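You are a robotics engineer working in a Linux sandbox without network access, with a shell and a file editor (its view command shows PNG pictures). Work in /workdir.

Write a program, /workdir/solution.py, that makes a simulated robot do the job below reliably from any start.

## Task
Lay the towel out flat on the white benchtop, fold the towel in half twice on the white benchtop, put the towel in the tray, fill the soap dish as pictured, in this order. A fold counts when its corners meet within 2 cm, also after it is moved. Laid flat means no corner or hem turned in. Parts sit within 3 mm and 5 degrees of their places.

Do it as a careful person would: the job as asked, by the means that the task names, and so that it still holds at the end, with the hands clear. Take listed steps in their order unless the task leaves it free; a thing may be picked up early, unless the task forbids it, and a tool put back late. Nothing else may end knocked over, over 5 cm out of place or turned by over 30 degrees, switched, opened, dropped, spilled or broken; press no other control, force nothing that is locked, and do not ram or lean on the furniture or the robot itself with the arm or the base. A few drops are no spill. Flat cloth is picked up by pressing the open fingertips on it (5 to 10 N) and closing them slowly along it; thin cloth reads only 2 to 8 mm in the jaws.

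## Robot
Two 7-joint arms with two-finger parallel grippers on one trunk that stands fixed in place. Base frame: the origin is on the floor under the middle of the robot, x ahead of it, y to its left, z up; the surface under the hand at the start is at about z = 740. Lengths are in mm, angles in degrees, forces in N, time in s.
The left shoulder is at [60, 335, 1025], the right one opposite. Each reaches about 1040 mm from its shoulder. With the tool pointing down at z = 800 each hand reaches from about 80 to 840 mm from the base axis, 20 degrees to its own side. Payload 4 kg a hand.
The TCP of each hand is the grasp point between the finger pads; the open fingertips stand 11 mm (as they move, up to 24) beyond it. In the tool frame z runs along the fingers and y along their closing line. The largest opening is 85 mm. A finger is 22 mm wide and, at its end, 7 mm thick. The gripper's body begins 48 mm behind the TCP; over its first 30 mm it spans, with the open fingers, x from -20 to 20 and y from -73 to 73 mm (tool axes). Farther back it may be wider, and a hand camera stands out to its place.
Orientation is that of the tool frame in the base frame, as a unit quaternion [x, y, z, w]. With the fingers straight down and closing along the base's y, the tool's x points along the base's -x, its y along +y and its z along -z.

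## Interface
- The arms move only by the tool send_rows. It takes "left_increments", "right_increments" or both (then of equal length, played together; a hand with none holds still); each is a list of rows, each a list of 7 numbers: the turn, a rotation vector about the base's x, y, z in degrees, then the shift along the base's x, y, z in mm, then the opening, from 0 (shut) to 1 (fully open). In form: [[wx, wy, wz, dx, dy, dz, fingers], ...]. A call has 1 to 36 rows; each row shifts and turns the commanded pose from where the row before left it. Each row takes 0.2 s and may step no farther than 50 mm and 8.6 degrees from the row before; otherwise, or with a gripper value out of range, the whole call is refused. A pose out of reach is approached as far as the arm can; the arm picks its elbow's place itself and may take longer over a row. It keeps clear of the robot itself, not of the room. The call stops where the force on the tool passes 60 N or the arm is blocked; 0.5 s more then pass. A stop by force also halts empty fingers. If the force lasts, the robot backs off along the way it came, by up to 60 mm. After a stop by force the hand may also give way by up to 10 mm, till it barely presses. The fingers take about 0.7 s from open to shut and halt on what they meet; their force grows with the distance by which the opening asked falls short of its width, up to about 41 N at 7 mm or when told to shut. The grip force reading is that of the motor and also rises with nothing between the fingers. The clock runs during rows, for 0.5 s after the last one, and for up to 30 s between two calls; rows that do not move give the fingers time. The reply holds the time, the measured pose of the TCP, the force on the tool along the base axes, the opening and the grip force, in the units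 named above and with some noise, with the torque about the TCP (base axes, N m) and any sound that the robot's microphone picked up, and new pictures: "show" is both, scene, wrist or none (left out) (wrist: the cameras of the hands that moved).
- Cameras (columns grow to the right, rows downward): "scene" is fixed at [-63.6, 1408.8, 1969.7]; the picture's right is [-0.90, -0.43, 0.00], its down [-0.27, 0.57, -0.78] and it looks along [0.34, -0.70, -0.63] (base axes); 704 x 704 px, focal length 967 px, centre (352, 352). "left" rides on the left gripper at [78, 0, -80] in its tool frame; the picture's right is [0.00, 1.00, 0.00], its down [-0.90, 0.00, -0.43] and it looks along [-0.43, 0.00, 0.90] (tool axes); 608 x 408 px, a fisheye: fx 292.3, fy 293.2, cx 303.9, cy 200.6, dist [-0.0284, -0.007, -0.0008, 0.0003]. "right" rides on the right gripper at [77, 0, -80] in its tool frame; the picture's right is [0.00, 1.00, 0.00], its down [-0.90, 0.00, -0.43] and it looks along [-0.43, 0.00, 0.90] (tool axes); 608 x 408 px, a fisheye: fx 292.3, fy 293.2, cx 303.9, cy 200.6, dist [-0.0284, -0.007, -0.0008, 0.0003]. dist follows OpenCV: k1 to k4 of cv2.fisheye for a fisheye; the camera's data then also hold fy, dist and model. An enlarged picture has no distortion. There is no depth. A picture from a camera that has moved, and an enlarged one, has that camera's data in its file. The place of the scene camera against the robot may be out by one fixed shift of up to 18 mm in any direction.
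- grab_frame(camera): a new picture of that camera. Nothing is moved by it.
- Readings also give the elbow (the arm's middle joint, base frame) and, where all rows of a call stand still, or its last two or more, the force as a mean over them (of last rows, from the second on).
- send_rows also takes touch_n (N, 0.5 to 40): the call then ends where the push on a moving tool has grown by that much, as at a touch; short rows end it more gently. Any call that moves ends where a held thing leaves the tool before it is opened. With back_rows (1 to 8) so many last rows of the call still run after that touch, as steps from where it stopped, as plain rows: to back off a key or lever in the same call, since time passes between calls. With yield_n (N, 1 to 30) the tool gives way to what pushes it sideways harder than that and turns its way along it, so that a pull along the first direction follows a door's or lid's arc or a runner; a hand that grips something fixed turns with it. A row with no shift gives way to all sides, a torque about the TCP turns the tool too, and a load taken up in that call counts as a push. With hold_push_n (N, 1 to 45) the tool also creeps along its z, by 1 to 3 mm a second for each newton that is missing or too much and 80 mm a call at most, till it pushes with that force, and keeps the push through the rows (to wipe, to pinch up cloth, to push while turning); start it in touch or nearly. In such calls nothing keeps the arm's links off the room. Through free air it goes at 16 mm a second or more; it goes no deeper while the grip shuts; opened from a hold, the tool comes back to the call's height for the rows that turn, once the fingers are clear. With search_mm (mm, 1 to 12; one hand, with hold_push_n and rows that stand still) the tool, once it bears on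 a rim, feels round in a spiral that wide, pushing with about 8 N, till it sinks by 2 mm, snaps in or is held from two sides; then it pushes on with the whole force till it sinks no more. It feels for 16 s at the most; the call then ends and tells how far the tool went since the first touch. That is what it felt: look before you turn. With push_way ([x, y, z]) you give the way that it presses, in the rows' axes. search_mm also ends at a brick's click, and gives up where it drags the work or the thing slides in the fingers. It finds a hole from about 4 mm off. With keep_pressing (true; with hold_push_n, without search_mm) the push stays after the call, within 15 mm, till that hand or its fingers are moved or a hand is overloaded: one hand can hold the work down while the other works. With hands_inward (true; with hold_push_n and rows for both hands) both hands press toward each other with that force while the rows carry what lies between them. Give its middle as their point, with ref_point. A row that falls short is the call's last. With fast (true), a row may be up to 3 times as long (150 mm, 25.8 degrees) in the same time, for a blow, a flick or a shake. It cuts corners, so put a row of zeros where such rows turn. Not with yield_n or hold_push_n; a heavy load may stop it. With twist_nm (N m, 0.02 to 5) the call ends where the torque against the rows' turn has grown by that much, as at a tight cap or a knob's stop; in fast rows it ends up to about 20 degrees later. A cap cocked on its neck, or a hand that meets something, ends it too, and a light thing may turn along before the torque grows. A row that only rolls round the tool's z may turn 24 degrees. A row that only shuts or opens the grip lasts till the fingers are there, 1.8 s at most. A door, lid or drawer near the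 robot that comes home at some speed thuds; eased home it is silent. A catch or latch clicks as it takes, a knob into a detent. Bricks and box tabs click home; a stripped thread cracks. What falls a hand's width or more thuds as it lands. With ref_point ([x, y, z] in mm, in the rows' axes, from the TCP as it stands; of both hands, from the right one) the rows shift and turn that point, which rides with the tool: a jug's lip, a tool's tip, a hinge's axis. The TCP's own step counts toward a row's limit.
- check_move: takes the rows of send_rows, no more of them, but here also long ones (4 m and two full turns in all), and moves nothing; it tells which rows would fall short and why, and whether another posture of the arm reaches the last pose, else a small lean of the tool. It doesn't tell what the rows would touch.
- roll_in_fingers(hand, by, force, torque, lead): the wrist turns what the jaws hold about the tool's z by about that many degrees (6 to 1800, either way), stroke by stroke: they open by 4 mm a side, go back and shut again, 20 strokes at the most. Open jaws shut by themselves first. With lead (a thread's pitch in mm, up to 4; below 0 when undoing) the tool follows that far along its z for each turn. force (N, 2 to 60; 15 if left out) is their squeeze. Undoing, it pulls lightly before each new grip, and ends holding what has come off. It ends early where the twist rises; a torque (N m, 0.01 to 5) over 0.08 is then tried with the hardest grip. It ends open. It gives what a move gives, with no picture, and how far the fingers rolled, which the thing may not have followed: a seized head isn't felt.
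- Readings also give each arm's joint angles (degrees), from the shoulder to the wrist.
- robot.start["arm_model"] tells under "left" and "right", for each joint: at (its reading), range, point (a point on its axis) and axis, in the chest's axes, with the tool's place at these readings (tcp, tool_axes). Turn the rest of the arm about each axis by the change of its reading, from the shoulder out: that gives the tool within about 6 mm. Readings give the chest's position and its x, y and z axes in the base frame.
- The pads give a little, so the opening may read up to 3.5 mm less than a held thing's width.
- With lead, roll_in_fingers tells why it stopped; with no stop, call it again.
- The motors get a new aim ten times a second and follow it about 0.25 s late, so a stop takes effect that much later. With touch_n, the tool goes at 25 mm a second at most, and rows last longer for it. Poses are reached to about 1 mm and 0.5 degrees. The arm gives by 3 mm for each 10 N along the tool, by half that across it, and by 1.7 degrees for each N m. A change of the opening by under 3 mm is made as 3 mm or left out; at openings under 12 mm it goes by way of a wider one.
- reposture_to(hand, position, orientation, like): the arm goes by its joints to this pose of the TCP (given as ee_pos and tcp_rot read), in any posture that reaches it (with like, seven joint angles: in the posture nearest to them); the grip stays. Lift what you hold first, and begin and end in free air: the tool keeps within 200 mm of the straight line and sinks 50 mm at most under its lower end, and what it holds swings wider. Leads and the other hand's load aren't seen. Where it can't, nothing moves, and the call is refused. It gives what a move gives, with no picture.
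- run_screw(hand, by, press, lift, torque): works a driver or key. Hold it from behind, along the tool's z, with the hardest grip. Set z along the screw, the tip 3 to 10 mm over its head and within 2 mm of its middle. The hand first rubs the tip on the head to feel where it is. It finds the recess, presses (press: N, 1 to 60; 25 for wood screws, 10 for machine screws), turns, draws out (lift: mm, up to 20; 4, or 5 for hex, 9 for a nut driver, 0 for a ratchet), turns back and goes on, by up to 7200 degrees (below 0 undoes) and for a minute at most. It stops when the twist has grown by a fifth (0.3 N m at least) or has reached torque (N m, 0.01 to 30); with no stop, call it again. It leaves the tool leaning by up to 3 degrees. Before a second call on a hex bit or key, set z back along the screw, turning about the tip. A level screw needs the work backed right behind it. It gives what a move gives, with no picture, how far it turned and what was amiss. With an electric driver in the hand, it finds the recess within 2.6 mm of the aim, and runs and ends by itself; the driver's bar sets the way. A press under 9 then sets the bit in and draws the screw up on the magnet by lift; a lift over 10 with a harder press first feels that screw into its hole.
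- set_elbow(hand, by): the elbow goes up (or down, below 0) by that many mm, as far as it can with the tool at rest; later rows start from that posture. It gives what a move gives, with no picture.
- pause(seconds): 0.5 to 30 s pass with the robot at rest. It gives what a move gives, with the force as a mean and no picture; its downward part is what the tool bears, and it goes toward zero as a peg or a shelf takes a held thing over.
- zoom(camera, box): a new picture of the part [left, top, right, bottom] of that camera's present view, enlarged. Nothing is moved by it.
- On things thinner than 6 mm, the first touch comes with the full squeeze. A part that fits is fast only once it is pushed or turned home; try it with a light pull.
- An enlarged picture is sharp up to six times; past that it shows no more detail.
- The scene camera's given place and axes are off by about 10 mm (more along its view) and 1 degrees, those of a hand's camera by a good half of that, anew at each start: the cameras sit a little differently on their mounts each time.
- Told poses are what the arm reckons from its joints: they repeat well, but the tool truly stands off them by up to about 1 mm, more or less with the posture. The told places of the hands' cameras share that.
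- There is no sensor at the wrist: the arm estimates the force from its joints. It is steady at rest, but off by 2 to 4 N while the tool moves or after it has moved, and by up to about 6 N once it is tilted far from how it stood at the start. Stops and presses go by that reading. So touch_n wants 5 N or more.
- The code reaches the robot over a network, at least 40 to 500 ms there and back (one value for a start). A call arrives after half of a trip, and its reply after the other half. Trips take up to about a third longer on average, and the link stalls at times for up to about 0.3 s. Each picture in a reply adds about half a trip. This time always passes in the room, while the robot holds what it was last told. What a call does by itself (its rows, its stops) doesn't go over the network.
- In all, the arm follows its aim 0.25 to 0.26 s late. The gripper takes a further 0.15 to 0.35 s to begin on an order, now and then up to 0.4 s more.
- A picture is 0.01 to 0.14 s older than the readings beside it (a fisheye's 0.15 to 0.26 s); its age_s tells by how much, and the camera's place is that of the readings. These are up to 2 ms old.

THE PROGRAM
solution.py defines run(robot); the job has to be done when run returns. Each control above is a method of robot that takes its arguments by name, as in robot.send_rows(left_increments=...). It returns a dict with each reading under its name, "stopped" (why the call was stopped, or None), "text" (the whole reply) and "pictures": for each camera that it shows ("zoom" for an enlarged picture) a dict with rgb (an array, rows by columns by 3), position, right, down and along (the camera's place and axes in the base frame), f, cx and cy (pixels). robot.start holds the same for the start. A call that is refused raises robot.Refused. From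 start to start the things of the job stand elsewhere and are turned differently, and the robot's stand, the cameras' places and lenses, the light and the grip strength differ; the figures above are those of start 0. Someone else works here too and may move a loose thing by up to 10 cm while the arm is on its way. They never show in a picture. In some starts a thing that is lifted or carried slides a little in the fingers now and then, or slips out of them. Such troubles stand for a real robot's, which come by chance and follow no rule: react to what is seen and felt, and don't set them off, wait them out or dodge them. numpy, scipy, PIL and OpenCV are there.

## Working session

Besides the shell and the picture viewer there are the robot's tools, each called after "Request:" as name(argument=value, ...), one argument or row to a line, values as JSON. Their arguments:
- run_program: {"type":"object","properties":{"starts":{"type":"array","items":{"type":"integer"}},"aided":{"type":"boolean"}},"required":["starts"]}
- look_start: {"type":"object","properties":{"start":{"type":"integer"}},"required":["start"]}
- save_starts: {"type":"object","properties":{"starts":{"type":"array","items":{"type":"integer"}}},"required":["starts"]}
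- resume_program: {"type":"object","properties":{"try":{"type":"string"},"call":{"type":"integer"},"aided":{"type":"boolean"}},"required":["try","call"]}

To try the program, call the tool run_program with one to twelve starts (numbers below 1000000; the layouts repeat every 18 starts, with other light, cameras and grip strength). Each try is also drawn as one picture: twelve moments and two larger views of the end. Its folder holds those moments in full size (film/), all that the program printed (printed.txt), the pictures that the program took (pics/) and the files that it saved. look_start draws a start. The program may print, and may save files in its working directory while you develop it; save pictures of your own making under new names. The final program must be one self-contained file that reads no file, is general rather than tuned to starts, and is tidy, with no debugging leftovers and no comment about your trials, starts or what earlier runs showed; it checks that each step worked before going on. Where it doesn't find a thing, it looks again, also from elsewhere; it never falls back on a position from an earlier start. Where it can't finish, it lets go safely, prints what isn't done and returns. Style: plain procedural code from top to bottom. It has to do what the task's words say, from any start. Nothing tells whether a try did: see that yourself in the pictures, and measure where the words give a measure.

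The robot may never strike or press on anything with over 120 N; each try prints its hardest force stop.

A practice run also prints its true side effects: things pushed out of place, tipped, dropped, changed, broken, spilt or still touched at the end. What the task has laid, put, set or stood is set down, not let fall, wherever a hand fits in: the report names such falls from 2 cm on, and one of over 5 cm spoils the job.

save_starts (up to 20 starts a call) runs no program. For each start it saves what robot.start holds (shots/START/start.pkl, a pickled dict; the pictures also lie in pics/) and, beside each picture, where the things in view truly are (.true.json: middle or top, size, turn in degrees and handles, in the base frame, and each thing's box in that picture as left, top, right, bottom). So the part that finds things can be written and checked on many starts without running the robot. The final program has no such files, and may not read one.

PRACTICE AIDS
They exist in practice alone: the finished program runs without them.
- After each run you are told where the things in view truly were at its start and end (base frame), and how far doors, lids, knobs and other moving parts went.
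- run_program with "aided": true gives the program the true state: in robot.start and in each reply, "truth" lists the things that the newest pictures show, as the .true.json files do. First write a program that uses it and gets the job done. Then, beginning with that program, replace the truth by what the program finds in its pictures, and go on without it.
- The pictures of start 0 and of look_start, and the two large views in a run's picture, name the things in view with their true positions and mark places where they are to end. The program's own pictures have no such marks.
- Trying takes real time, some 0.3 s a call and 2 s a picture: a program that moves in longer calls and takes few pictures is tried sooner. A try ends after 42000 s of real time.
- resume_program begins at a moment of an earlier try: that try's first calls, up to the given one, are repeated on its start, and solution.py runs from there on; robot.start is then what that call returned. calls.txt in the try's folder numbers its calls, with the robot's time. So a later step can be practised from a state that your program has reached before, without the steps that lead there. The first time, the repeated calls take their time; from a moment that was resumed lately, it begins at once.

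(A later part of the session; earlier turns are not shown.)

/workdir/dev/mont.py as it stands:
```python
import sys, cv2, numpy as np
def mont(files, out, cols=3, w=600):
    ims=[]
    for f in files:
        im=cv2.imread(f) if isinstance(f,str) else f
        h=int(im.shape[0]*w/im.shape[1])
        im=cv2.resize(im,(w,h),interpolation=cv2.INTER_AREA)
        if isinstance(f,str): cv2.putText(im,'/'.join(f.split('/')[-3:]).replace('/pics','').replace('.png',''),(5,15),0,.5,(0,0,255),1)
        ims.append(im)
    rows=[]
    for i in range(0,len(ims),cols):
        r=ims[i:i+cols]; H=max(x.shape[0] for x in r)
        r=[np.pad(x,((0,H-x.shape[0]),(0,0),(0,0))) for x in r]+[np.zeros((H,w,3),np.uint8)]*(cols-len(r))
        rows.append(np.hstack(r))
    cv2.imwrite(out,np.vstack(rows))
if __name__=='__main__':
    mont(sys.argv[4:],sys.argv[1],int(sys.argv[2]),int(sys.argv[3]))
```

View /workdir/view/a.png

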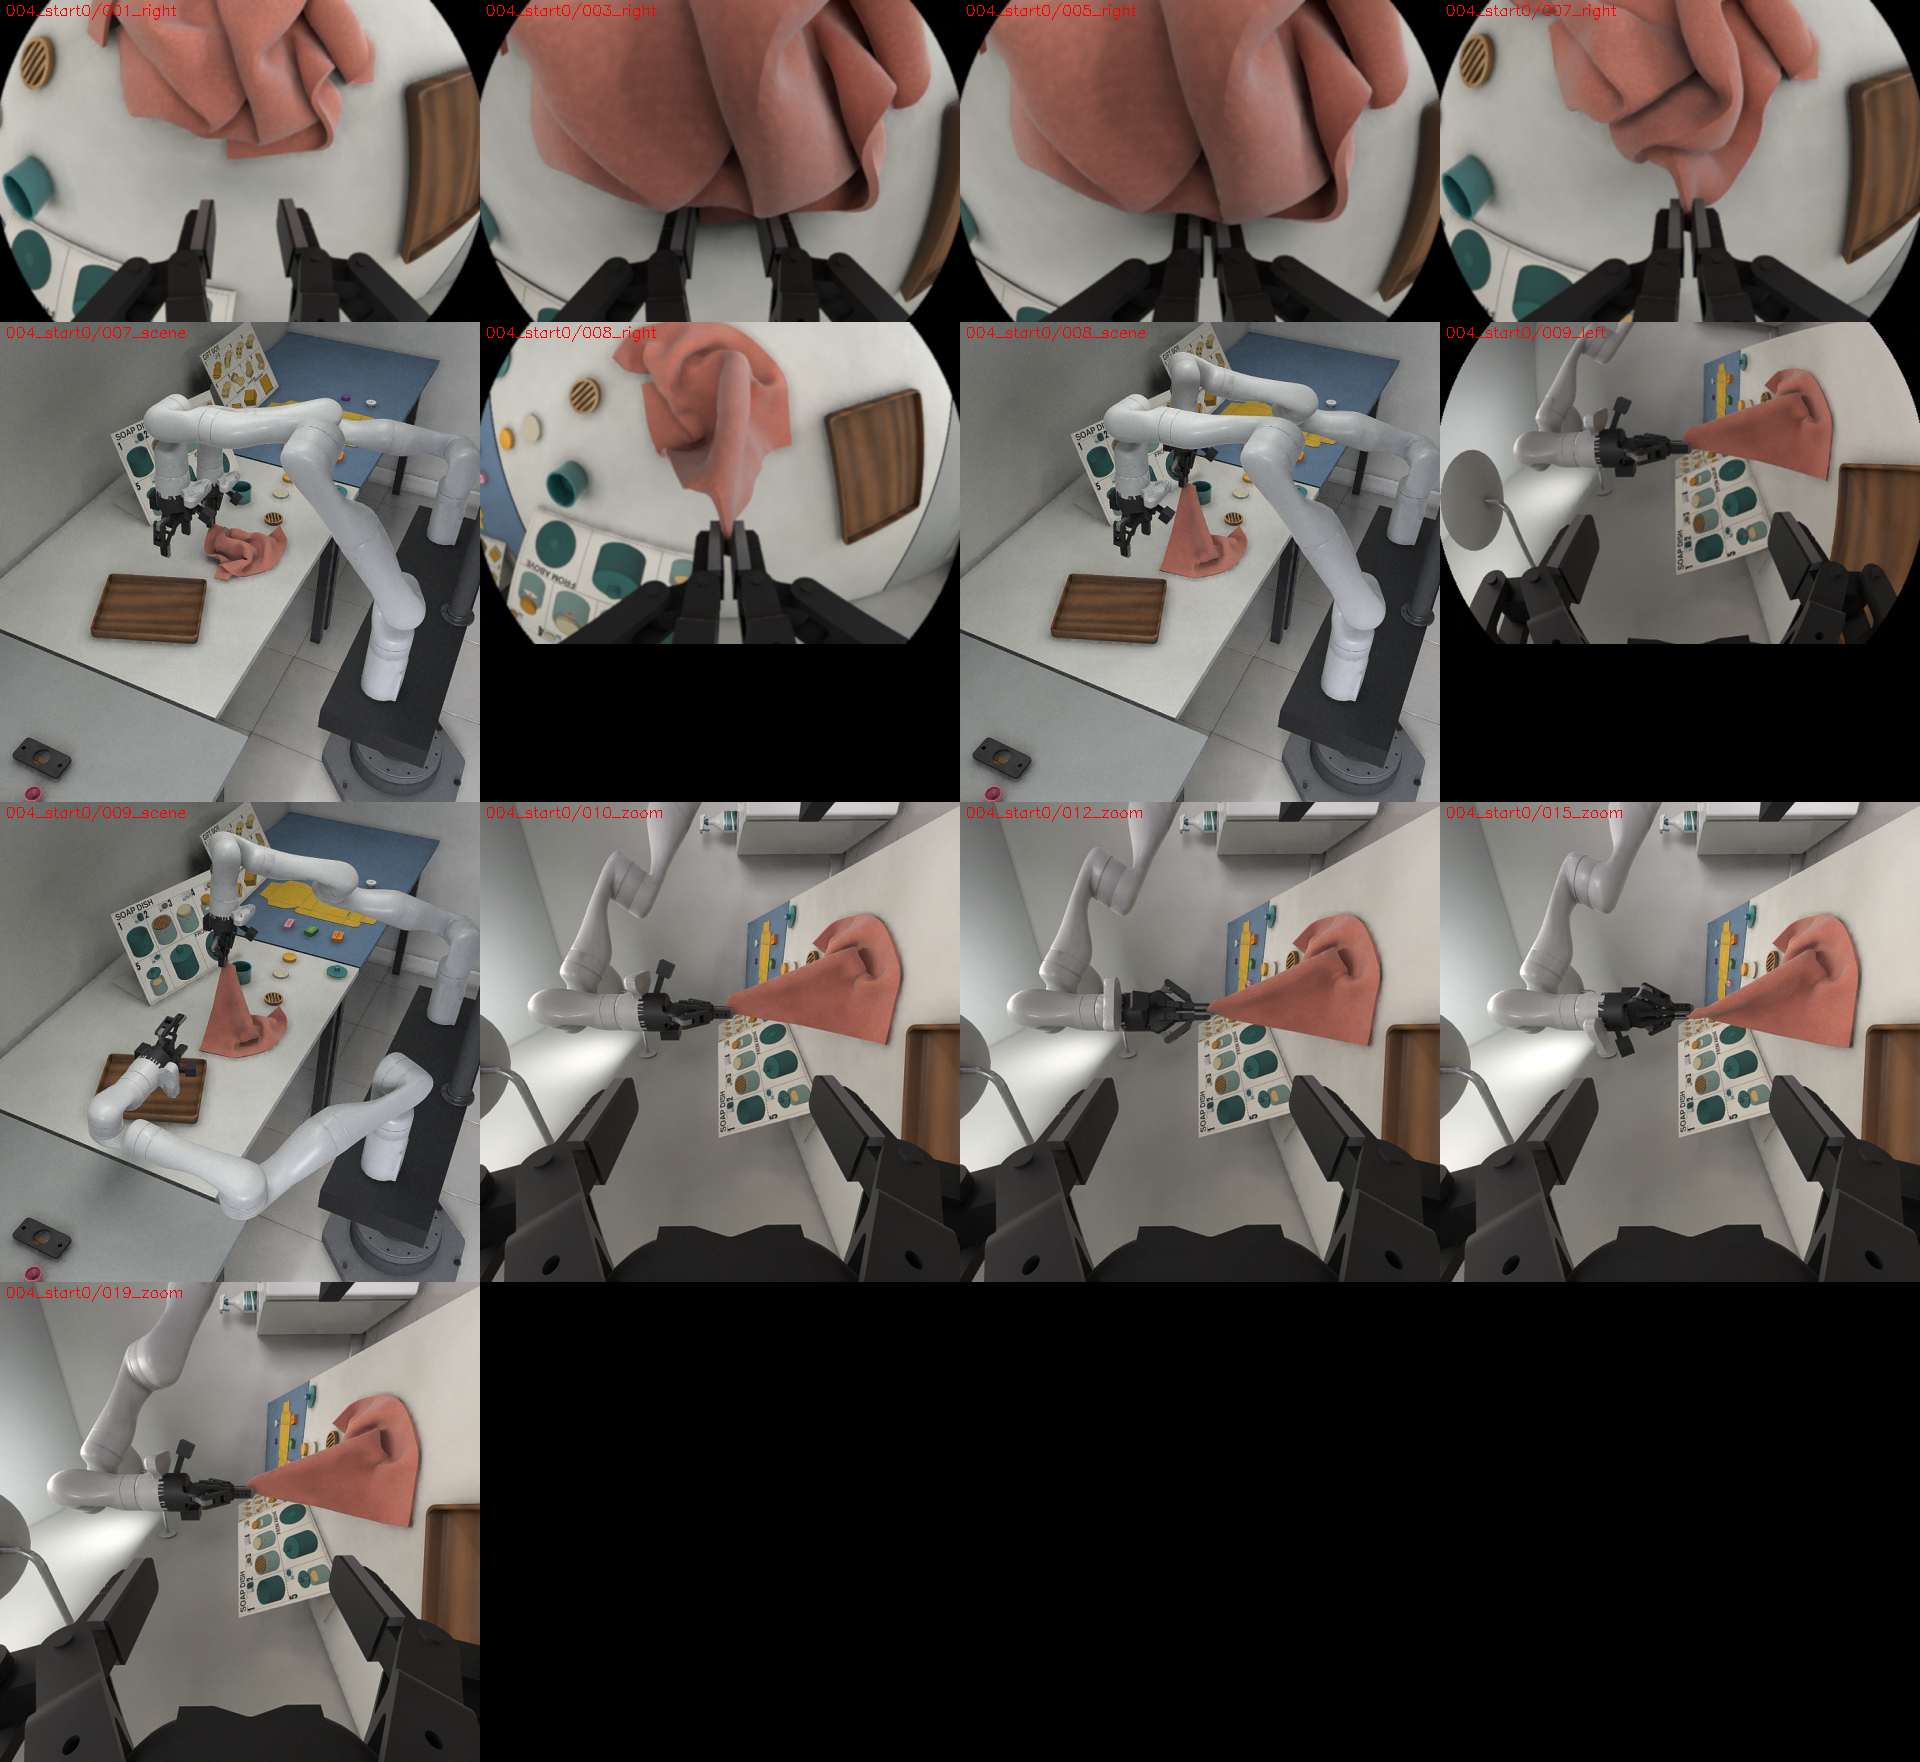

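```bash
cd /workdir; for d in runs/*; do stat -c '%y %n' $d/solution.py $d/printed.txt $d/film.png; done; which gcc g++ cc clang; python3 -V; python3 - <<'EOF'
import pkgutil
print([m.name for m in pkgutil.iter_modules() if 'site-packages' in getattr(m.module_finder,'path','') or 'dist-packages' in getattr(m.module_finder,'path','')])
EOF
cat runs/004_start0/calls.txt
```

```text
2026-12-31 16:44:33.673233425 +0000 runs/002_start0/solution.py
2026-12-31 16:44:47.450012015 +0000 runs/002_start0/printed.txt
1970-01-01 00:00:00.000000000 +0000 runs/002_start0/film.png
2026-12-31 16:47:59.226890088 +0000 runs/003_start0/solution.py
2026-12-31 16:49:24.162023686 +0000 runs/003_start0/printed.txt
1970-01-01 00:00:00.000000000 +0000 runs/003_start0/film.png
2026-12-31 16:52:43.060943362 +0000 runs/004_start0/solution.py
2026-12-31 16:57:32.322044276 +0000 runs/004_start0/printed.txt
1970-01-01 00:00:00.000000000 +0000 runs/004_start0/film.png
Python 3.13.15
['OpenGL', 'PIL', 'absl', 'etils', 'fsspec', 'glfw', 'importlib_resources', 'mujoco', 'numpy', 'scipy', 'typing_extensions', 'zipp']
1 3.3 s send_rows
2 5.0 s send_rows
3 6.7 s send_rows
4 12.3 s send_rows
5 14.5 s send_rows
6 17.0 s send_rows
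7 20.7 s send_rows
8 21.5 s zoom
9 25.6 s send_rows
10 26.0 s zoom
11 30.9 s send_rows
12 31.3 s zoom
13 37.2 s send_rows
14 37.6 s zoomwhich: no gcc in (/usr/local/sbin:/usr/local/bin:/usr/sbin:/usr/bin:/sbin:/bin)
which: no g++ in (/usr/local/sbin:/usr/local/bin:/usr/sbin:/usr/bin:/sbin:/bin)
which: no cc in (/usr/local/sbin:/usr/local/bin:/usr/sbin:/usr/bin:/sbin:/bin)
which: no clang in (/usr/local/sbin:/usr/local/bin:/usr/sbin:/usr/bin:/sbin:/bin)
```

```bash
cd /workdir; cat > dev/base.py <<'EOF'
import numpy as np, cv2, pickle, time
from scipy.spatial.transform import Rotation as Rot, Slerp

DOWN = Rot.from_quat([0, 1, 0, 0])
SHOULDER = {'left': np.array([60., 335, 1025]), 'right': np.array([60., -335, 1025])}
S = {}
A = lambda *v: np.array(v, float)

def pose(h):
    r = S['r']
    return np.array(r[h + '_ee_pos'], float), Rot.from_quat(r[h + '_tcp_rot'])

def down(yaw=0, pitch=0, roll=0):
    return Rot.from_euler('z', yaw, degrees=True) * Rot.from_euler('y', pitch, degrees=True)* Rot.from_euler('x', roll, degrees=True) * DOWN

def lean(h, p, R, reach=705):
    p = np.array(p, float)
    d = p - SHOULDER[h]; d[2] = 0; d /= np.linalg.norm(d)
    ax = np.cross(d, [0, 0, 1])
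    for a in range(0, 90, 2):
        Q = Rot.from_rotvec(ax * a, degrees=True) * R
        if np.linalg.norm(p - Q.apply([0, 0, 310]) - SHOULDER[h]) < reach: break
    return Q

def init(robot):
    S['robot'] = robot
    S['r'] = robot.start
    S['t0'] = time.time()
    S['g'] = {h: (1.0 if robot.start[h+'_width']>80 else 0.0 if robot.start[h+'_grip_force']>10 else robot.start[h+'_width']/85) for h in ('left', 'right')}

def move(step=45, turn=8, n=1, hold=0, **kw):
    """left=(p,R,g) or list of them"""
    tg = {h: kw.pop(h) for h in ('left', 'right') if h in kw}
    tg = {h: v if isinstance(v, list) else [v] for h, v in tg.items()}
    cur = {h: (*pose(h), S['g'][h]) for h in tg}
    rows = {h: [] for h in tg}
    for k in range(len(next(iter(tg.values())))):
        N = n; D = {}
        for h in tg:
            p0, R0, g0 = cur[h]; p, R, g = tg[h][k]
            p = p0 if p is None else np.array(p, float); R = R0 if R is None else R; g = g0 if g is None else g
            w = (R * R0.inv()).as_rotvec(degrees=True)
            D[h] = (w, p - p0, g0, g); cur[h] = (p, R, g)
            N = max(N, int(np.ceil(np.linalg.norm(w) / turn)), int(np.ceil(np.linalg.norm(p - p0) / step)))
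        for h, (w, d, g0, g) in D.items():
            rows[h] += [[*map(float, w / N), *map(float, d / N), float(g0 + (g - g0) * (i + 1) / N)] for i in range(N)]
    for h in tg:
        S['g'][h] = cur[h][2]; rows[h] += [[0,0,0,0,0,0,float(cur[h][2])]]*hold
    N = len(rows[h]); show = kw.pop('show', None)
    for i in range(0, N, 36):
        if show and i + 36 >= N: kw['show'] = show
        r = S['r'] = S['robot'].send_rows(**{h + '_increments': v[i:i + 36] for h, v in rows.items()}, **kw)
        if r['stopped']:
            if 'touch_n' not in kw: print('stopped', r['stopped'])
            break
    for h in tg:
        e = np.linalg.norm(pose(h)[0] - cur[h][0])
        if e > 6 and 'touch_n' not in kw and 'hold_push_n' not in kw: print('SHORT', h, round(e), r['text'].split('clock')[0], r['text'].split('chest axes')[1][60:], r[h+'_joint angles'])
    return r

def truth(name, r=None):
    r = r or S['r']
    for t in r.get('truth', []):
        if t['name'] == name: return t

def save(name, obj):
    pickle.dump(obj, open(name + '.pkl', 'wb'))

def st(tag):
    r=S['r']; t=truth('towel')
    I=lambda v:[int(round(x)) for x in v]
    print(tag, r['clock'], 'L',I(r['left_ee_pos']),r['left_width'],I(r['left_ft_force']),'R',I(r['right_ee_pos']),r['right_width'],I(r['right_ft_force']), t and ([I(c) for c in t['own_corners']],t['lies_open']))

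def pinch(h, c, yaw, g=.4):
    R = down(yaw)
    move(**{h: ([c[0], c[1], 850], R, g)})
    move(**{h: ([c[0], c[1], 774], R, g)})
    move(**{h: ([c[0], c[1], 752], R, g)}, touch_n=5, step=5)
    move(**{h: (None, None, 0)}, n=5, hold=1, hold_push_n=7, show='wrist'); st('shut')
EOF
cat > dev/e3.py <<'EOF'
def run(robot):
    init(robot)
    tw = truth('towel'); C = np.array(tw['own_corners']); m = np.array(tw['centre']); edge = truth('white benchtop')['top'][0] - 370
    def inward(c, d=12):
        v = (m - c)[:2]; return c[:2] + v / np.linalg.norm(v) * d
    y = m[1]
    if abs(m[0]-469) < 5:   # start 4: two corners
        move(left=([400, y+330, 1000], down(20), 1))
        pinch('right', inward(C[0]), 0)
        p = A(520, y-110, 960)
        move(right=[(A(*pose('right')[0][:2], 850), None, None), (p, down(0), None)], show='wrist'); st('lift')
        C = np.array(truth('towel')['own_corners']); m = np.array(truth('towel')['centre'])
        pinch('left', inward(C[3]), 0)
        L = [A(*pose('left')[0][:2], 850), A(500, y+110, 1000), A(500, y+120, 1200)]
        Rr = [A(520, y-110, 980), A(500, y-110, 1000), A(500, y-120, 1200)]
        move(left=[(p, lean('left', p, down(0)), None) for p in L], right=[(p, lean('right', p, down(0)), None) for p in Rr], show='both'); st('hang')
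        xs = [(620, 1200), (620, 1050), (480, 880), (310, 790), (295, 770)]
        xs = [(edge-40, 1150), (edge-40, 850), (edge+20, 790), (edge+380, 785), (edge+385, 768)]
        L = [A(x, y+120, z) for x, z in xs]; Rr = [A(x, y-120, z) for x, z in xs]
        move(left=[(p, lean('left', p, down(0)), None) for p in L], right=[(p, lean('right', p, down(0)), None) for p in Rr], show='both'); st('laid')
        move(left=(None, None, .4), right=(None, None, .4), hold=2)
        move(left=[(pose('left')[0]+[0,0,80], None, None), ([400, y+330, 1000], down(20), 1)], right=[(pose('right')[0]+[0,0,80], None, None), ([edge+180, y, 1050], down(0), 1)], show='both'); st('end')
    else:
        move(left=([400, y+350, 1000], down(20), 1))
        pinch('right', inward(C[0]), 0)
        P = [A(*pose('right')[0][:2], 850), A(m[0], y, 1000), A(m[0], y, 1220)]
        move(right=[(p, lean('right', p, down(0)), None) for p in P], show='both'); st('hang')
        if abs(m[0]-444) < 5:  # start 5 over the edge
            xs = [(edge-30, 1200), (edge-30, 880), (edge+30, 800), (edge+420, 790), (edge+425, 770)]
        else:
            xs = [(edge+20, 1200), (edge+100, 1050), (edge+430, 790), (edge+435, 770)]
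        P = [A(x, y, z) for x, z in xs]
        move(right=[(p, lean('right', p, down(0)), None) for p in P], show='both'); st('laid')
        move(right=(None, None, .4), hold=2)
        move(right=[(pose('right')[0]+[0,0,80], None, None), ([edge+180, y, 1050], down(0), 1)], show='both'); st('end')
    robot.zoom(camera='right', box=[134, 10, 474, 350])
EOF
cat dev/base.py dev/e3.py > solution.py
```

```text
(no output)
```

Request:
run_program(
  starts=[4,5,16],
  aided=true,
)

```text
start 4: the program ran to its end; ended at 35 s after 15 calls; force stops 0; side effects: none; picture: runs/005_start4/film.png
truly, at the start (base frame, mm): towel middle [469.0, 37.0, 762.0], its own corners [[564.0, 60.0, 743.0], [471.0, -60.0, 743.0], [497.0, -56.0, 761.0], [462.0, 155.0, 743.0]], 27% lying open; white benchtop top [650.0, 10.0, 740.0], turned -90.0 degrees; wash tray top [570.0, 315.0, 746.0], turned -97.0 degrees; soap dish middle [462.0, -431.0, 765.0], turned -179.0 degrees; drain grid middle [423.0, -299.0, 746.0], turned -110.0 degrees; loofah pad middle [412.0, -194.0, 745.0], turned -118.0 degrees; round soap middle [337.0, -400.0, 748.0], turned -180.0 degrees; dish lid middle [516.0, -206.0, 754.0], turned -80.0 degrees; peel carton middle [500.0, -660.0, 749.0], turned -100.0 degrees; rosewater carton middle [590.0, -665.0, 749.0], turned -86.0 degrees; turmeric carton middle [400.0, -665.0, 749.0], turned -82.0 degrees; soap leaflet middle [764.0, -229.0, 873.0], turned -107.0 degrees; tray middle [570.0, 315.0, 754.0], turned -97.0 degrees
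truly, at the end (base frame, mm): towel middle [469.0, 40.0, 761.0], its own corners [[564.0, 60.0, 743.0], [471.0, -60.0, 743.0], [491.0, -59.0, 765.0], [459.0, 173.0, 743.0]], 29% lying open; white benchtop top [650.0, 10.0, 740.0], turned -90.0 degrees; wash tray top [570.0, 315.0, 746.0], turned -97.0 degrees; soap dish middle [462.0, -431.0, 765.0], turned -179.0 degrees; drain grid middle [423.0, -299.0, 746.0], turned -110.0 degrees; loofah pad middle [412.0, -194.0, 745.0], turned -118.0 degrees; round soap middle [337.0, -400.0, 748.0], turned -180.0 degrees; dish lid middle [516.0, -206.0, 754.0], turned -80.0 degrees
SHORT right 40   [65.4, 80.8, 104.8, 68.3, -86.6, 107.0, -175.6]
SHORT right 92   [65.7, 80.2, 102.8, 68.3, -85.4, 105.3, -175.3]
shut 13.4 L [400, 367, 1000] 85.2 [-1, 0, 0] R [546, 27, 826] 0.0 [0, 0, 0] ([[564, 60, 743], [471, -60, 743], [497, -56, 761], [462, 155, 743]], 0.27)
lift 15.4 L [400, 367, 1000] 85.2 [-1, 0, 0] R [519, -73, 960] 0.0 [0, 0, 1] ([[564, 60, 743], [471, -60, 743], [497, -56, 761], [462, 155, 743]], 0.27)
shut 24.5 L [463, 140, 771] 0.0 [1, -1, 7] R [520, -73, 960] 0.0 [0, 0, 1] ([[564, 60, 743], [471, -60, 743], [491, -59, 765], [463, 171, 743]], 0.28)
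SHORT left 43   [21.7, 22.5, 0.6, 57.7, -0.2, 99.6, 158.6]
SHORT right 58   [61.5, 46.5, 96.3, 54.4, -54.6, 117.7, -175.6]
hang 27.5 L [499, 157, 1157] 0.0 [-1, 0, 0] R [499, -81, 1142] 0.0 [0, 0, 1] ([[564, 60, 743], [471, -60, 743], [491, -59, 765], [459, 173, 743]], 0.29)
SHORT left 541   [29.6, -4.1, -6.8, 91.1, -0.7, 93.1, 143.4]
SHORT right 527   [101.9, 42.9, 121.6, 85.0, -39.6, 114.5, -171.0]
laid 30.0 L [284, 157, 1151] 0.0 [0, 0, 1] R [300, -82, 1148] 0.0 [0, 2, 2] ([[564, 60, 743], [471, -60, 743], [491, -59, 765], [459, 173, 743]], 0.29)
SHORT left 333   [29.9, -2.1, -6.7, 74.4, -0.6, 107.7, 143.0]
SHORT right 243   [102.3, 38.4, 120.3, 77.8, -37.5, 117.5, -175.4]
end 33.7 L [284, 157, 1231] 34.0 [0, 0, 0] R [300, -84, 1187] 34.0 [0, 2, 0] ([[564, 60, 743], [471, -60, 743], [491, -59, 765], [459, 173, 743]], 0.29)

start 5: the program ran to its end; ended at 20 s after 10 calls; force stops 0; side effects: wash towel on the floor; picture: runs/005_start5/film.png
truly, at the start (base frame, mm): towel middle [444.0, 3.0, 761.0], its own corners [[529.0, 51.0, 743.0], [480.0, -93.0, 743.0], [486.0, -85.0, 765.0], [405.0, 118.0, 743.0]], 28% lying open; white benchtop top [600.0, -40.0, 740.0], turned -90.0 degrees; wash tray top [413.0, 274.0, 746.0], turned -105.0 degrees; soap dish middle [549.0, -282.0, 765.0], turned 89.0 degrees; drain grid middle [359.0, -417.0, 746.0], turned 43.0 degrees; loofah pad middle [379.0, -518.0, 745.0], turned 179.0 degrees; round soap middle [430.0, -201.0, 748.0], turned -87.0 degrees; dish lid middle [588.0, -427.0, 754.0], turned 133.0 degrees; tray middle [413.0, 274.0, 754.0], turned -105.0 degrees; soap leaflet middle [785.0, -239.0, 873.0], turned -83.0 degrees; rosewater carton middle [540.0, -715.0, 749.0],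 turned -86.0 degrees; peel carton middle [450.0, -710.0, 749.0], turned -100.0 degrees
truly, at the end (base frame, mm): towel middle [231.0, -21.0, 48.0], its own corners [[259.0, -80.0, 3.0], [235.0, 116.0, 41.0], [250.0, -4.0, 40.0], [260.0, 43.0, 3.0]], 24% lying open; white benchtop top [600.0, -40.0, 740.0], turned -90.0 degrees; wash tray top [413.0, 274.0, 746.0], turned -105.0 degrees; soap dish middle [549.0, -282.0, 765.0], turned 89.0 degrees; drain grid middle [359.0, -417.0, 746.0], turned 43.0 degrees; loofah pad middle [379.0, -518.0, 745.0], turned 179.0 degrees; round soap middle [430.0, -201.0, 748.0], turned -87.0 degrees; dish lid middle [588.0, -427.0, 754.0], turned 133.0 degrees; tray middle [413.0, 274.0, 754.0], turned -105.0 degrees
SHORT right 9   [68.7, 86.2, 112.7, 72.3, -93.2, 112.7, -175.5]
SHORT right 30   [70.9, 86.5, 103.4, 74.2, -90.1, 103.8, -175.6]
shut 13.5 L [401, 353, 1000] 85.3 [1, 1, 1] R [517, 46, 767] 3.5 [0, -1, 7] ([[528, 45, 742], [488, -82, 743], [487, -85, 764], [403, 119, 743]], 0.28)
SHORT right 452   [71.8, 84.2, 94.3, 74.8, -85.6, 95.7, -175.7]
hang 14.3 L [401, 353, 1000] 85.3 [1, 1, 1] R [515, 47, 776] 3.5 [0, -1, -1] ([[524, 49, 748], [488, -83, 743], [486, -85, 764], [403, 119, 743]], 0.28)
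SHORT right 468   [99.4, 58.6, 120.2, 86.2, -56.5, 117.6, -175.7]
laid 16.9 L [401, 353, 1000] 85.3 [1, 1, 1] R [296, 15, 1071] 3.5 [-1, 0, 0] ([[305, 18, 1043], [309, 35, 803], [366, -16, 743], [217, 15, 793]], 0.12)
SHORT right 116   [99.3, 58.1, 120.3, 85.8, -56.2, 117.7, -175.4]
end 19.6 L [401, 353, 1000] 85.3 [1, 1, 0] R [297, 14, 1075] 34.3 [-1, -1, -1] ([[259, -80, 3], [235, 116, 41], [250, -4, 40], [260, 43, 3]], 0.24)

start 16: the program ran to its end; ended at 18 s after 10 calls; force stops 0; side effects: none; picture: runs/005_start16/film.png
truly, at the start (base frame, mm): towel middle [355.0, 68.0, 762.0], its own corners [[437.0, 123.0, 743.0], [402.0, -24.0, 743.0], [411.0, -4.0, 760.0], [305.0, 181.0, 743.0]], 28% lying open; white benchtop top [600.0, 60.0, 740.0], turned -90.0 degrees; wash tray top [441.0, 365.0, 746.0], turned -66.0 degrees; soap dish middle [412.0, -161.0, 765.0], turned 91.0 degrees; drain grid middle [294.0, -119.0, 746.0], turned -5.0 degrees; loofah pad middle [546.0, -254.0, 745.0], turned -119.0 degrees; round soap middle [285.0, -390.0, 748.0], turned 116.0 degrees; dish lid middle [418.0, -336.0, 754.0], turned 129.0 degrees; peel carton middle [450.0, -610.0, 749.0], turned -100.0 degrees; rosewater carton middle [540.0, -615.0, 749.0], turned -86.0 degrees; soap leaflet middle [762.0, -140.0, 873.0], turned -75.0 degrees; turmeric carton middle [350.0, -615.0, 749.0], turned -82.0 degrees; tray middle [441.0, 365.0, 754.0], turned -66.0 degrees
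truly, at the end (base frame, mm): towel middle [355.0, 68.0, 762.0], its own corners [[437.0, 123.0, 743.0], [402.0, -24.0, 743.0], [411.0, -4.0, 760.0], [305.0, 181.0, 743.0]], 28% lying open; white benchtop top [600.0, 60.0, 740.0], turned -90.0 degrees; wash tray top [441.0, 365.0, 746.0], turned -66.0 degrees; soap dish middle [412.0, -161.0, 765.0], turned 91.0 degrees; drain grid middle [294.0, -119.0, 746.0], turned -5.0 degrees; loofah pad middle [546.0, -254.0, 745.0], turned -119.0 degrees; round soap middle [285.0, -390.0, 748.0], turned 116.0 degrees; dish lid middle [418.0, -336.0, 754.0], turned 129.0 degrees; tray middle [441.0, 365.0, 754.0], turned -66.0 degrees
SHORT right 62   [80.3, 84.0, 112.4, 82.7, -86.4, 112.8, -175.4]
SHORT right 108   [79.0, 87.7, 117.4, 83.0, -91.0, 117.4, -175.6]
shut 11.4 L [400, 417, 1000] 85.2 [-1, 1, 2] R [435, 62, 849] 0.0 [-1, 0, 0] ([[437, 123, 743], [402, -24, 743], [411, -4, 760], [305, 181, 743]], 0.28)
SHORT right 298   [84.7, 79.6, 117.0, 84.3, -81.5, 117.5, -175.5]
hang 13.5 L [400, 417, 1000] 85.2 [-1, 0, 1] R [394, 63, 925] 0.0 [-1, 0, -1] ([[437, 123, 743], [402, -24, 743], [411, -4, 760], [305, 181, 743]], 0.28)
SHORT right 341   [86.9, 75.7, 117.2, 84.4, -77.4, 117.5, -175.3]
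laid 14.5 L [400, 417, 1000] 85.2 [0, 0, 2] R [378, 62, 954] 0.0 [-2, 1, -2] ([[437, 123, 743], [402, -24, 743], [411, -4, 760], [305, 181, 743]], 0.28)
SHORT right 83   [86.9, 72.9, 116.8, 82.8, -75.3, 117.5, -175.4]
end 17.4 L [400, 417, 1000] 85.2 [0, 1, 3] R [379, 59, 974] 34.0 [0, 1, -2] ([[437, 123, 743], [402, -24, 743], [411, -4, 760], [305, 181, 743]], 0.28)
```

```bash
cd /workdir; for d in $(ls -d runs/* | tail -3); do stat -c '%y %n' $d/solution.py $d/printed.txt; done; python3 dev/mont.py view/a.png 5 400 $(for d in $(ls -d runs/* | tail -3); do ls $d/pics/*.png | tail -n +4; done)
```

```text
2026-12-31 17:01:00.973590747 +0000 runs/005_start16/solution.py
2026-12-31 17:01:41.282054777 +0000 runs/005_start16/printed.txt
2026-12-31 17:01:00.099366071 +0000 runs/005_start4/solution.py
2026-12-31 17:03:11.322058574 +0000 runs/005_start4/printed.txt
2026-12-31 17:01:00.750288797 +0000 runs/005_start5/solution.py
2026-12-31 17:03:01.370058155 +0000 runs/005_start5/printed.txt
```

View /workdir/view/a.png

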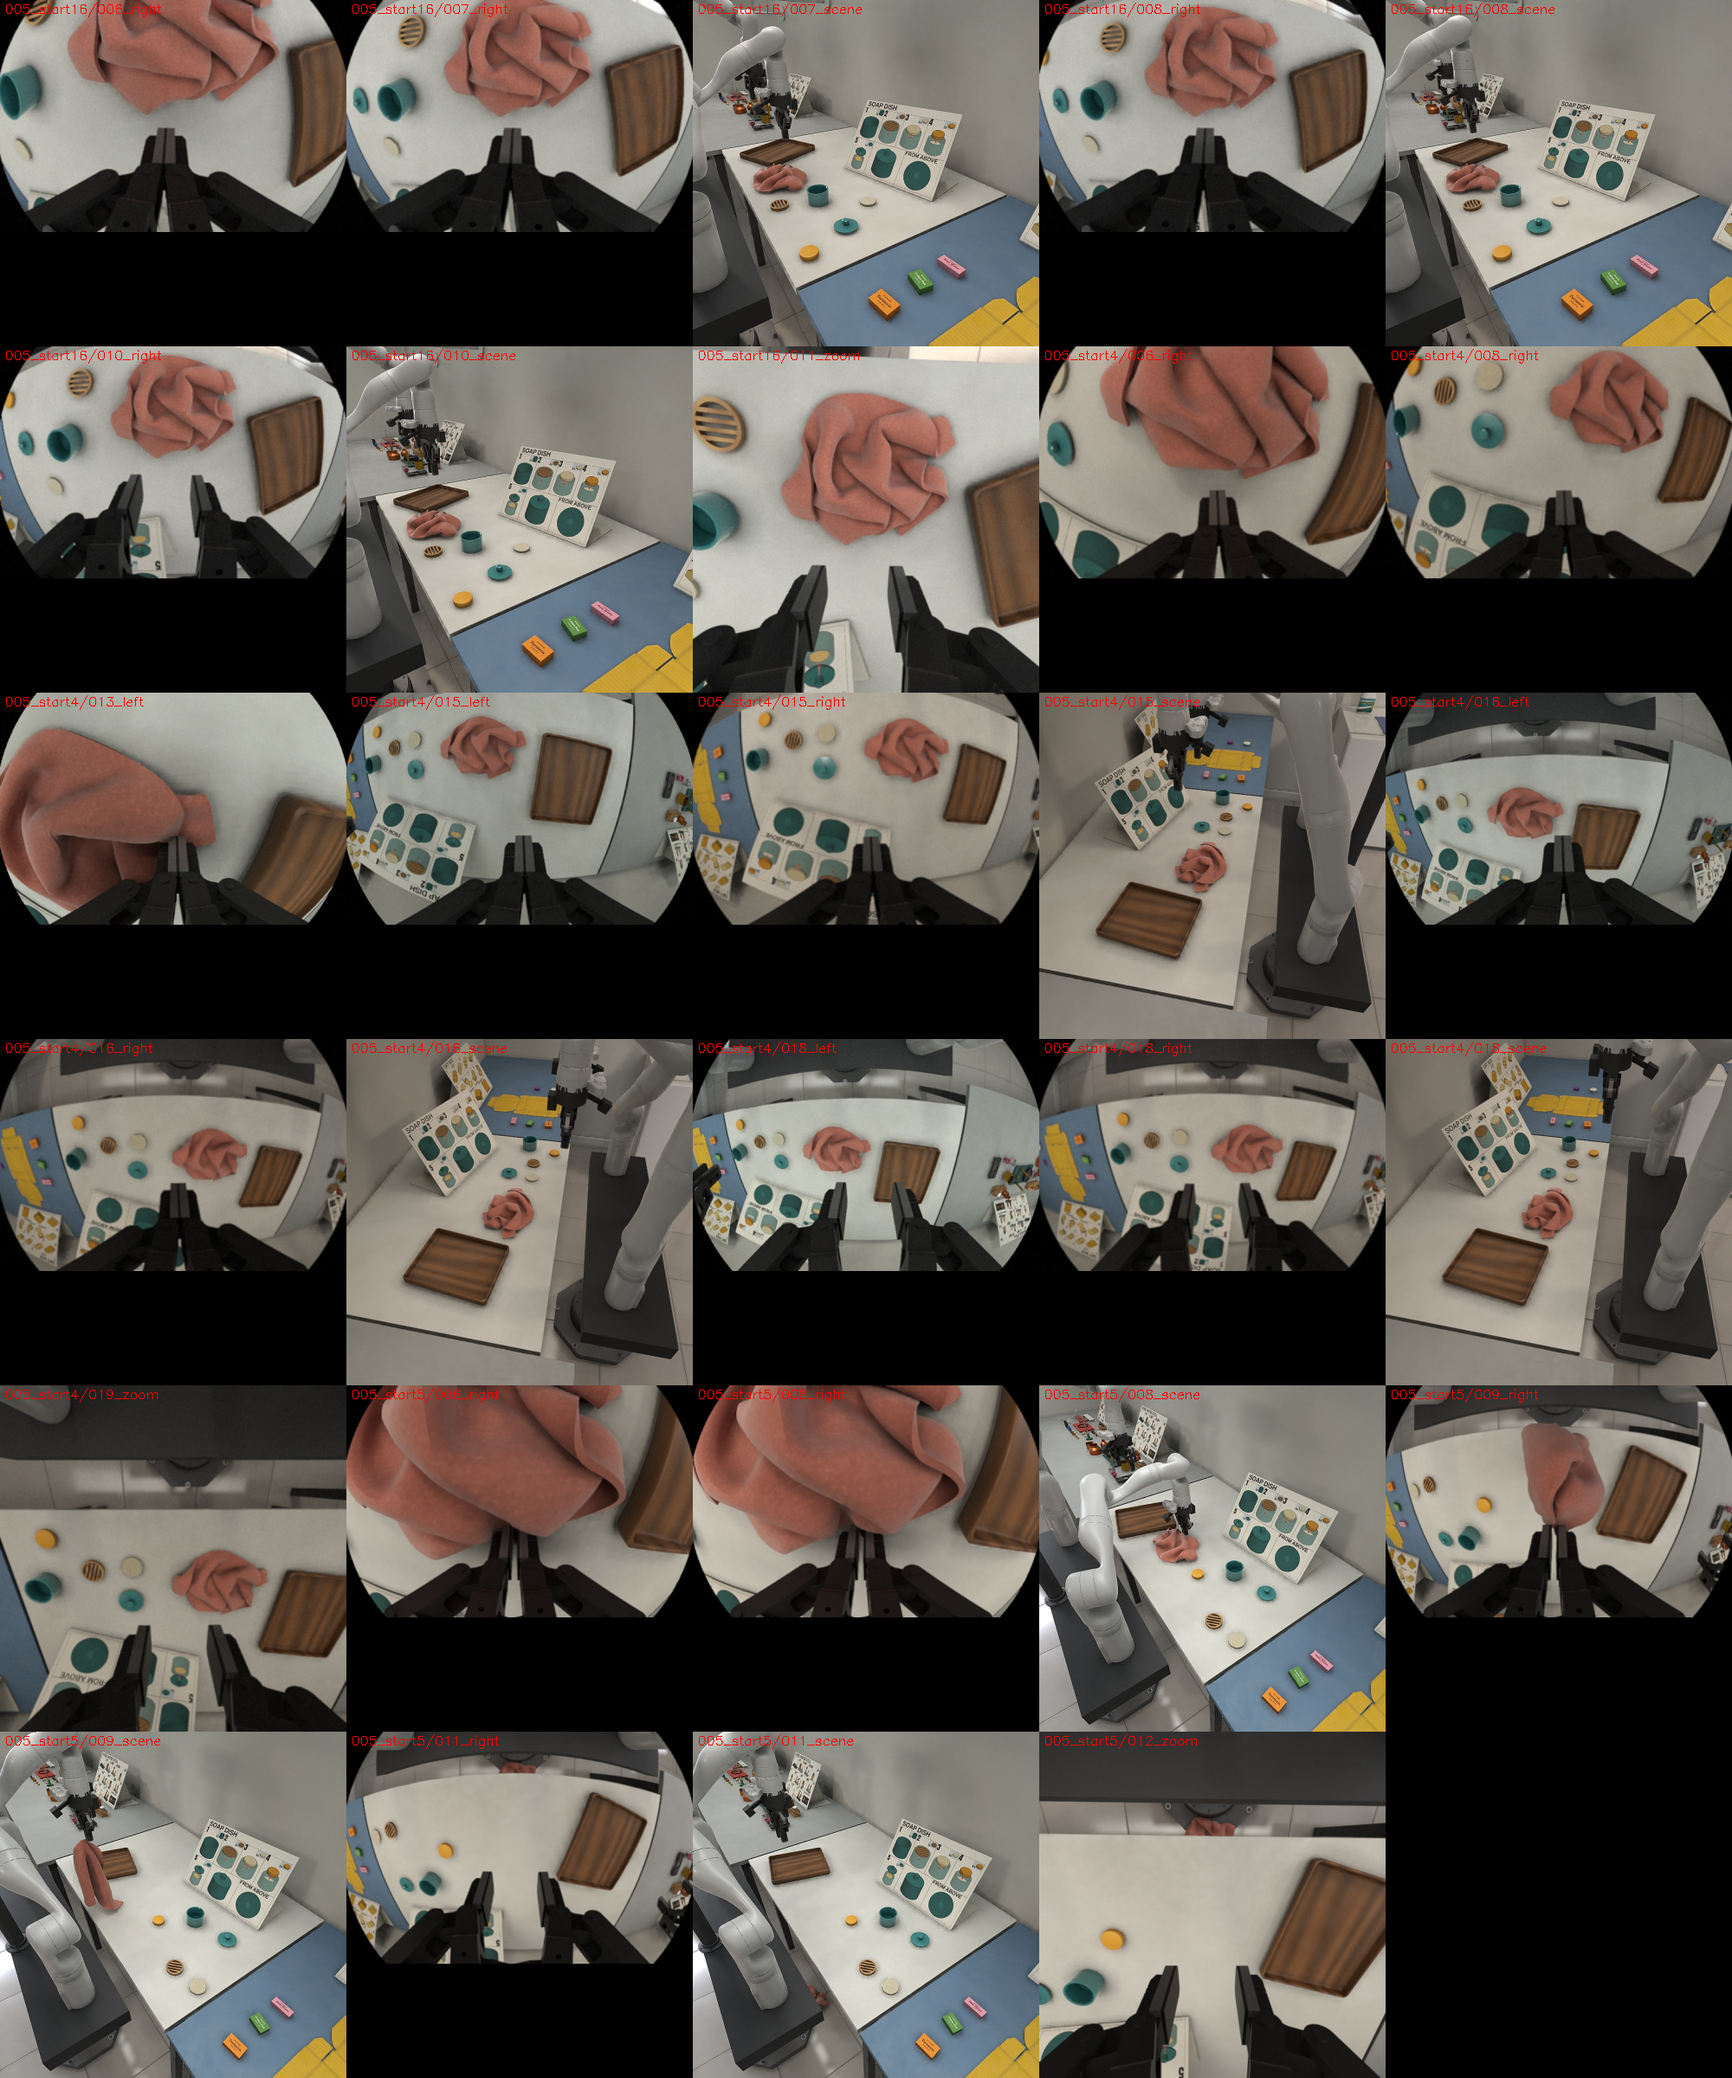

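```bash
cd /workdir; python3 -c "
import pickle
for s in range(18):
    d=pickle.load(open(f'shots/{s}/start.pkl','rb'))
    print(s,d['left_joint angles'],d['right_joint angles'],d['left_tcp_rot'],d['right_tcp_rot'], d['pictures']['left']['f'],d['pictures']['right']['f'])
"; python3 -c "import mujoco; print(mujoco.__version__)"
```

```text
0 [-4.7, 17.5, -40.8, 81.9, 11.4, 84.8, 144.1] [-48.9, 36.7, -89.4, 91.2, 36.7, 88.6, 138.6] [0.0, 1.0, 0.0, 0.0] [0.001, 1.0, 0.0, 0.0] 292.3 292.3
1 [36.5, 17.0, -7.6, 88.5, 2.3, 74.6, 135.6] [2.8, 36.6, 43.5, 72.6, -24.6, 80.0, -141.0] [0.0, 1.0, 0.0, 0.0] [0.0, 1.0, 0.0, 0.001] 292.3 292.3
2 [23.2, 28.4, -19.9, 80.0, 9.7, 73.3, 136.3] [26.7, 38.0, 69.1, 79.4, -35.2, 85.9, -139.7] [0.0, 1.0, 0.0, 0.0] [0.0, 1.0, 0.0, 0.0] 292.3 292.3
3 [23.3, 22.9, -15.5, 72.1, 6.1, 85.7, 141.9] [30.9, 28.1, 64.3, 86.5, -25.6, 81.2, -145.5] [0.001, 1.0, 0.0, 0.001] [0.001, 1.0, 0.001, 0.002] 292.3 292.3
4 [40.5, 19.8, -4.7, 88.9, 1.7, 71.4, 134.5] [26.2, 26.8, 57.9, 89.0, -23.2, 77.1, -145.9] [0.0, 1.0, 0.0, 0.0] [0.0, 1.0, 0.001, 0.0] 292.3 292.3
5 [22.5, 27.1, -19.6, 79.8, 9.2, 74.7, 137.5] [19.8, 31.8, 53.1, 75.6, -25.1, 84.4, -148.8] [0.0, 1.0, 0.0, 0.0] [0.001, 1.0, 0.0, 0.001] 292.3 292.3
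6 [7.3, 19.5, -30.3, 79.1, 9.8, 83.9, 142.9] [-45.8, 31.6, -83.4, 85.3, 31.4, 90.5, 143.6] [0.0, 1.0, 0.0, 0.0] [0.002, 1.0, 0.0, 0.001] 292.3 292.3
7 [13.9, 21.5, -24.6, 77.9, 8.9, 82.6, 141.7] [-41.4, 38.9, -72.0, 81.3, 36.8, 85.7, 150.8] [0.0, 1.0, 0.0, 0.0] [0.0, 1.0, 0.0, 0.001] 292.3 292.3
8 [19.6, 23.0, -19.3, 78.0, 7.5, 80.3, 141.3] [-40.3, 37.4, -82.9, 89.7, 37.2, 85.9, 136.1] [0.0, 1.0, 0.0, 0.0] [0.001, 1.0, 0.0, 0.001] 292.3 292.3
9 [-2.3, 12.6, -29.8, 88.1, 6.3, 80.9, 152.0] [-6.7, 19.2, -43.6, 87.6, 13.4, 78.6, 142.1] [-0.001, 1.0, 0.0, 0.0] [0.0, 1.0, 0.0, 0.0] 292.3 292.3
10 [-8.5, 29.9, -43.7, 79.0, 20.4, 79.1, 144.8] [-20.4, 30.1, -55.9, 83.6, 25.1, 79.3, 143.6] [0.0, 1.0, -0.002, 0.0] [0.0, 1.0, 0.0, 0.002] 292.3 292.3
11 [13.1, 18.8, -22.4, 77.7, 7.1, 84.8, 145.0] [-41.5, 33.0, -81.3, 85.6, 32.8, 89.0, 141.5] [0.0, 1.0, 0.0, 0.0] [-0.003, 1.0, -0.002, 0.001] 292.3 292.3
12 [40.5, 19.0, -4.8, 86.5, 1.6, 74.5, 134.6] [48.4, 25.9, 87.6, 101.4, -26.5, 78.7, -135.6] [0.0, 1.0, 0.0, 0.0] [0.001, 1.0, 0.0, 0.0] 292.3 292.3
13 [40.6, 22.7, -7.6, 87.7, 3.1, 69.8, 131.4] [39.3, 33.2, 78.4, 93.1, -33.0, 81.0, -137.2] [0.0, 1.0, 0.0, 0.0] [-0.001, 1.0, 0.0, 0.001] 292.3 292.3
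14 [26.8, 39.7, -15.8, 45.9, 10.1, 95.5, 141.9] [52.5, 21.0, 86.6, 90.5, -21.0, 88.2, -145.6] [0.0, 1.0, 0.0, 0.0] [0.0, 1.0, -0.001, 0.001] 292.3 292.3
15 [-5.3, 12.1, -32.4, 88.5, 6.5, 81.3, 152.5] [-15.7, 16.4, -49.8, 87.2, 12.6, 82.1, 145.3] [0.0, 1.0, 0.0, 0.0] [0.001, 1.0, 0.001, 0.001] 292.3 292.3
16 [14.6, 21.1, -23.7, 77.2, 8.4, 83.4, 142.1] [29.4, 25.5, 52.6, 87.4, -20.6, 77.2, -154.8] [0.0, 1.0, 0.0, 0.0] [0.0, 1.0, 0.0, 0.001] 292.3 292.3
17 [50.0, 20.3, 6.8, 84.9, -2.5, 74.9, 137.1] [31.8, 20.4, 60.1, 84.9, -17.6, 84.7, -151.6] [0.0, 1.0, -0.001, 0.0] [-0.001, 1.0, -0.001, 0.001] 292.3 292.3
3.10.0
```

```bash
cd /workdir; cat >> dev/base.py <<'EOF'

def arm_pose(h, q):
    m = S['robot'].start['arm_model'][h]
    R, t = np.eye(3), np.zeros(3); axes = []; pts = []
    for a, p, d in zip(np.array(m['axis']), np.array(m['point']), np.radians(np.array(q) - m['at'])):
        axes.append(R @ a); pts.append(R @ p + t)
        Q = cv2.Rodrigues(a / np.linalg.norm(a) * d)[0]
        t = t + R @ (p - Q @ p); R = R @ Q
    tcp = R @ m['tcp'] + t
    J = np.array([np.r_[np.cross(a, tcp - p), 300 * a] for a, p in zip(axes, pts)]).T
    return tcp + S['robot'].start['chest position'], R @ np.array(m['tool_axes']).T, J

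def posture(h, p, R):
    side = 1 if h == 'left' else -1
    d = np.array(p) - SHOULDER[h]; az = np.degrees(np.arctan2(d[1], d[0]))
    x = R.apply([-1, 0, 0]); rel = (np.degrees(np.arctan2(x[1], x[0])) - az) % 360
    q = np.array([-side * az, 40, -20, 70, 10, 70, side * (180 - rel)], float)
    for _ in range(60):
        t, M, J = arm_pose(h, q)
        e = np.r_[p - t, 300 * (R * Rot.from_matrix(M).inv()).as_rotvec()]
        J[:, 2] = 0
        dq = np.degrees(np.linalg.solve(J.T @ J + 100 * np.eye(7), J.T @ e))
        q += dq / max(1, abs(dq).max() / 15)
        if np.linalg.norm(e) < .5: break
    return q, np.linalg.norm(e)

def repose(h, p, R):
    q, e = posture(h, np.array(p, float), R)
    S['r'] = S['robot'].reposture_to(hand=h, position=[float(v) for v in p], orientation=[float(v) for v in R.as_quat()], like=[float(v) for v in q])
    print('repose', h, q.round(), round(e, 1), S['r'][h + '_joint angles'], S['r']['clock'])
EOF
cat > dev/t1.py <<'EOF'
exec(open('dev/base.py').read())
import types
for s in [0,1]:
    S['robot']=types.SimpleNamespace(start=pickle.load(open(f'shots/{s}/start.pkl','rb')))
    for h,sg in (('left',1),('right',-1)):
        for p in [(450,200,1000),(300,100,770),(700,100,770),(500,130,1150),(500,130,1250),(250,130,1200),(220,130,850),(800,100,770),(400,-150,770)]:
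            p=A(*p)*[1,sg,1]
            for yaw in (180,):
                R=lean(h,p,down(yaw)); q,e=posture(h,p,R)
                print(s,h,p,yaw,round(np.degrees(np.arccos(-R.apply([0,0,1])[2]))),q.round(),round(e,1))
EOF
python3 dev/t1.py
```

```text
0 left [ 450.  200. 1000.] 180 0 [  3.  18. -20.  95.   7.  68. -25.] 0.4
0 left [300. 100. 770.] 180 0 [ 29.  35. -20. 127.  32.  22. -75.] 0.0
0 left [700. 100. 770.] 180 0 [ 13.  68. -20.  44.  20.  71. -28.] 0.0
0 left [ 500.  130. 1150.] 180 0 [ 14.  26. -20.  56.   9. 100. -30.] 0.3
0 left [ 500.  130. 1250.] 180 6 [ 16.  26. -20.  36.  10. 113. -29.] 0.0
0 left [ 250.  130. 1200.] 180 0 [ 24.  -4. -20.  82.  -1. 102. -44.] 0.0
0 left [220. 130. 850.] 180 0 [ 34.  15. -20. 136.  10.  30. -63.] 0.0
0 left [800. 100. 770.] 180 14 [ 12.  73. -20.  35.  22.  61. -24.] 0.1
0 left [ 400. -150.  770.] 180 0 [ 45.  56. -20.  73.  20.  54. -68.] 0.1
0 right [ 450. -200. 1000.] 180 0 [  3.  18. -20.  95.   7.  68. -25.] 0.4
0 right [ 300. -100.  770.] 180 0 [ 29.  35. -20. 127.  32.  22. -75.] 0.0
0 right [ 700. -100.  770.] 180 0 [ 13.  68. -20.  44.  20.  70. -28.] 0.0
0 right [ 500. -130. 1150.] 180 0 [ 14.  26. -20.  56.   9. 100. -30.] 0.3
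0 right [ 500. -130. 1250.] 180 6 [ 16.  26. -20.  36.  10. 113. -29.] 0.0
0 right [ 250. -130. 1200.] 180 0 [ 24.  -4. -20.  82.  -1. 102. -44.] 0.0
0 right [ 220. -130.  850.] 180 0 [ 34.  15. -20. 136.  10.  30. -63.] 0.0
0 right [ 800. -100.  770.] 180 14 [ 12.  73. -20.  35.  22.  61. -24.] 0.1
0 right [400. 150. 770.] 180 0 [ 45.  56. -20.  73.  20.  54. -68.] 0.1
1 left [ 450.  200. 1000.] 180 0 [  3.  18. -20.  95.   7.  68. -25.] 0.4
1 left [300. 100. 770.] 180 0 [ 29.  35. -20. 127.  32.  22. -75.] 0.0
1 left [700. 100. 770.] 180 0 [ 13.  68. -20.  44.  20.  70. -28.] 0.0
1 left [ 500.  130. 1150.] 180 0 [ 14.  26. -20.  56.   9. 100. -30.] 0.3
1 left [ 500.  130. 1250.] 180 6 [ 16.  26. -20.  36.  10. 113. -29.] 0.0
1 left [ 250.  130. 1200.] 180 0 [ 24.  -4. -20.  82.  -1. 102. -44.] 0.0
1 left [220. 130. 850.] 180 0 [ 34.  15. -20. 136.  10.  30. -63.] 0.0
1 left [800. 100. 770.] 180 14 [ 12.  73. -20.  35.  22.  61. -24.] 0.1
1 left [ 400. -150.  770.] 180 0 [ 45.  56. -20.  73.  20.  54. -68.] 0.1
1 right [ 450. -200. 1000.] 180 0 [  3.  18. -20.  95.   7.  68. -25.] 0.4
1 right [ 300. -100.  770.] 180 0 [ 29.  35. -20. 127.  32.  22. -75.] 0.0
1 right [ 700. -100.  770.] 180 0 [ 13.  68. -20.  44.  20.  70. -28.] 0.0
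1 right [ 500. -130. 1150.] 180 0 [ 14.  26. -20.  56.   9. 100. -30.] 0.3
1 right [ 500. -130. 1250.] 180 6 [ 16.  26. -20.  36.  10. 113. -29.] 0.0
1 right [ 250. -130. 1200.] 180 0 [ 24.  -4. -20.  82.  -1. 102. -44.] 0.0
1 right [ 220. -130.  850.] 180 0 [ 34.  15. -20. 136.  10.  30. -63.] 0.0
1 right [ 800. -100.  770.] 180 14 [ 12.  73. -20.  35.  22.  61. -24.] 0.1
1 right [400. 150. 770.] 180 0 [ 45.  56. -20.  73.  20.  54. -68.] 0.1
```

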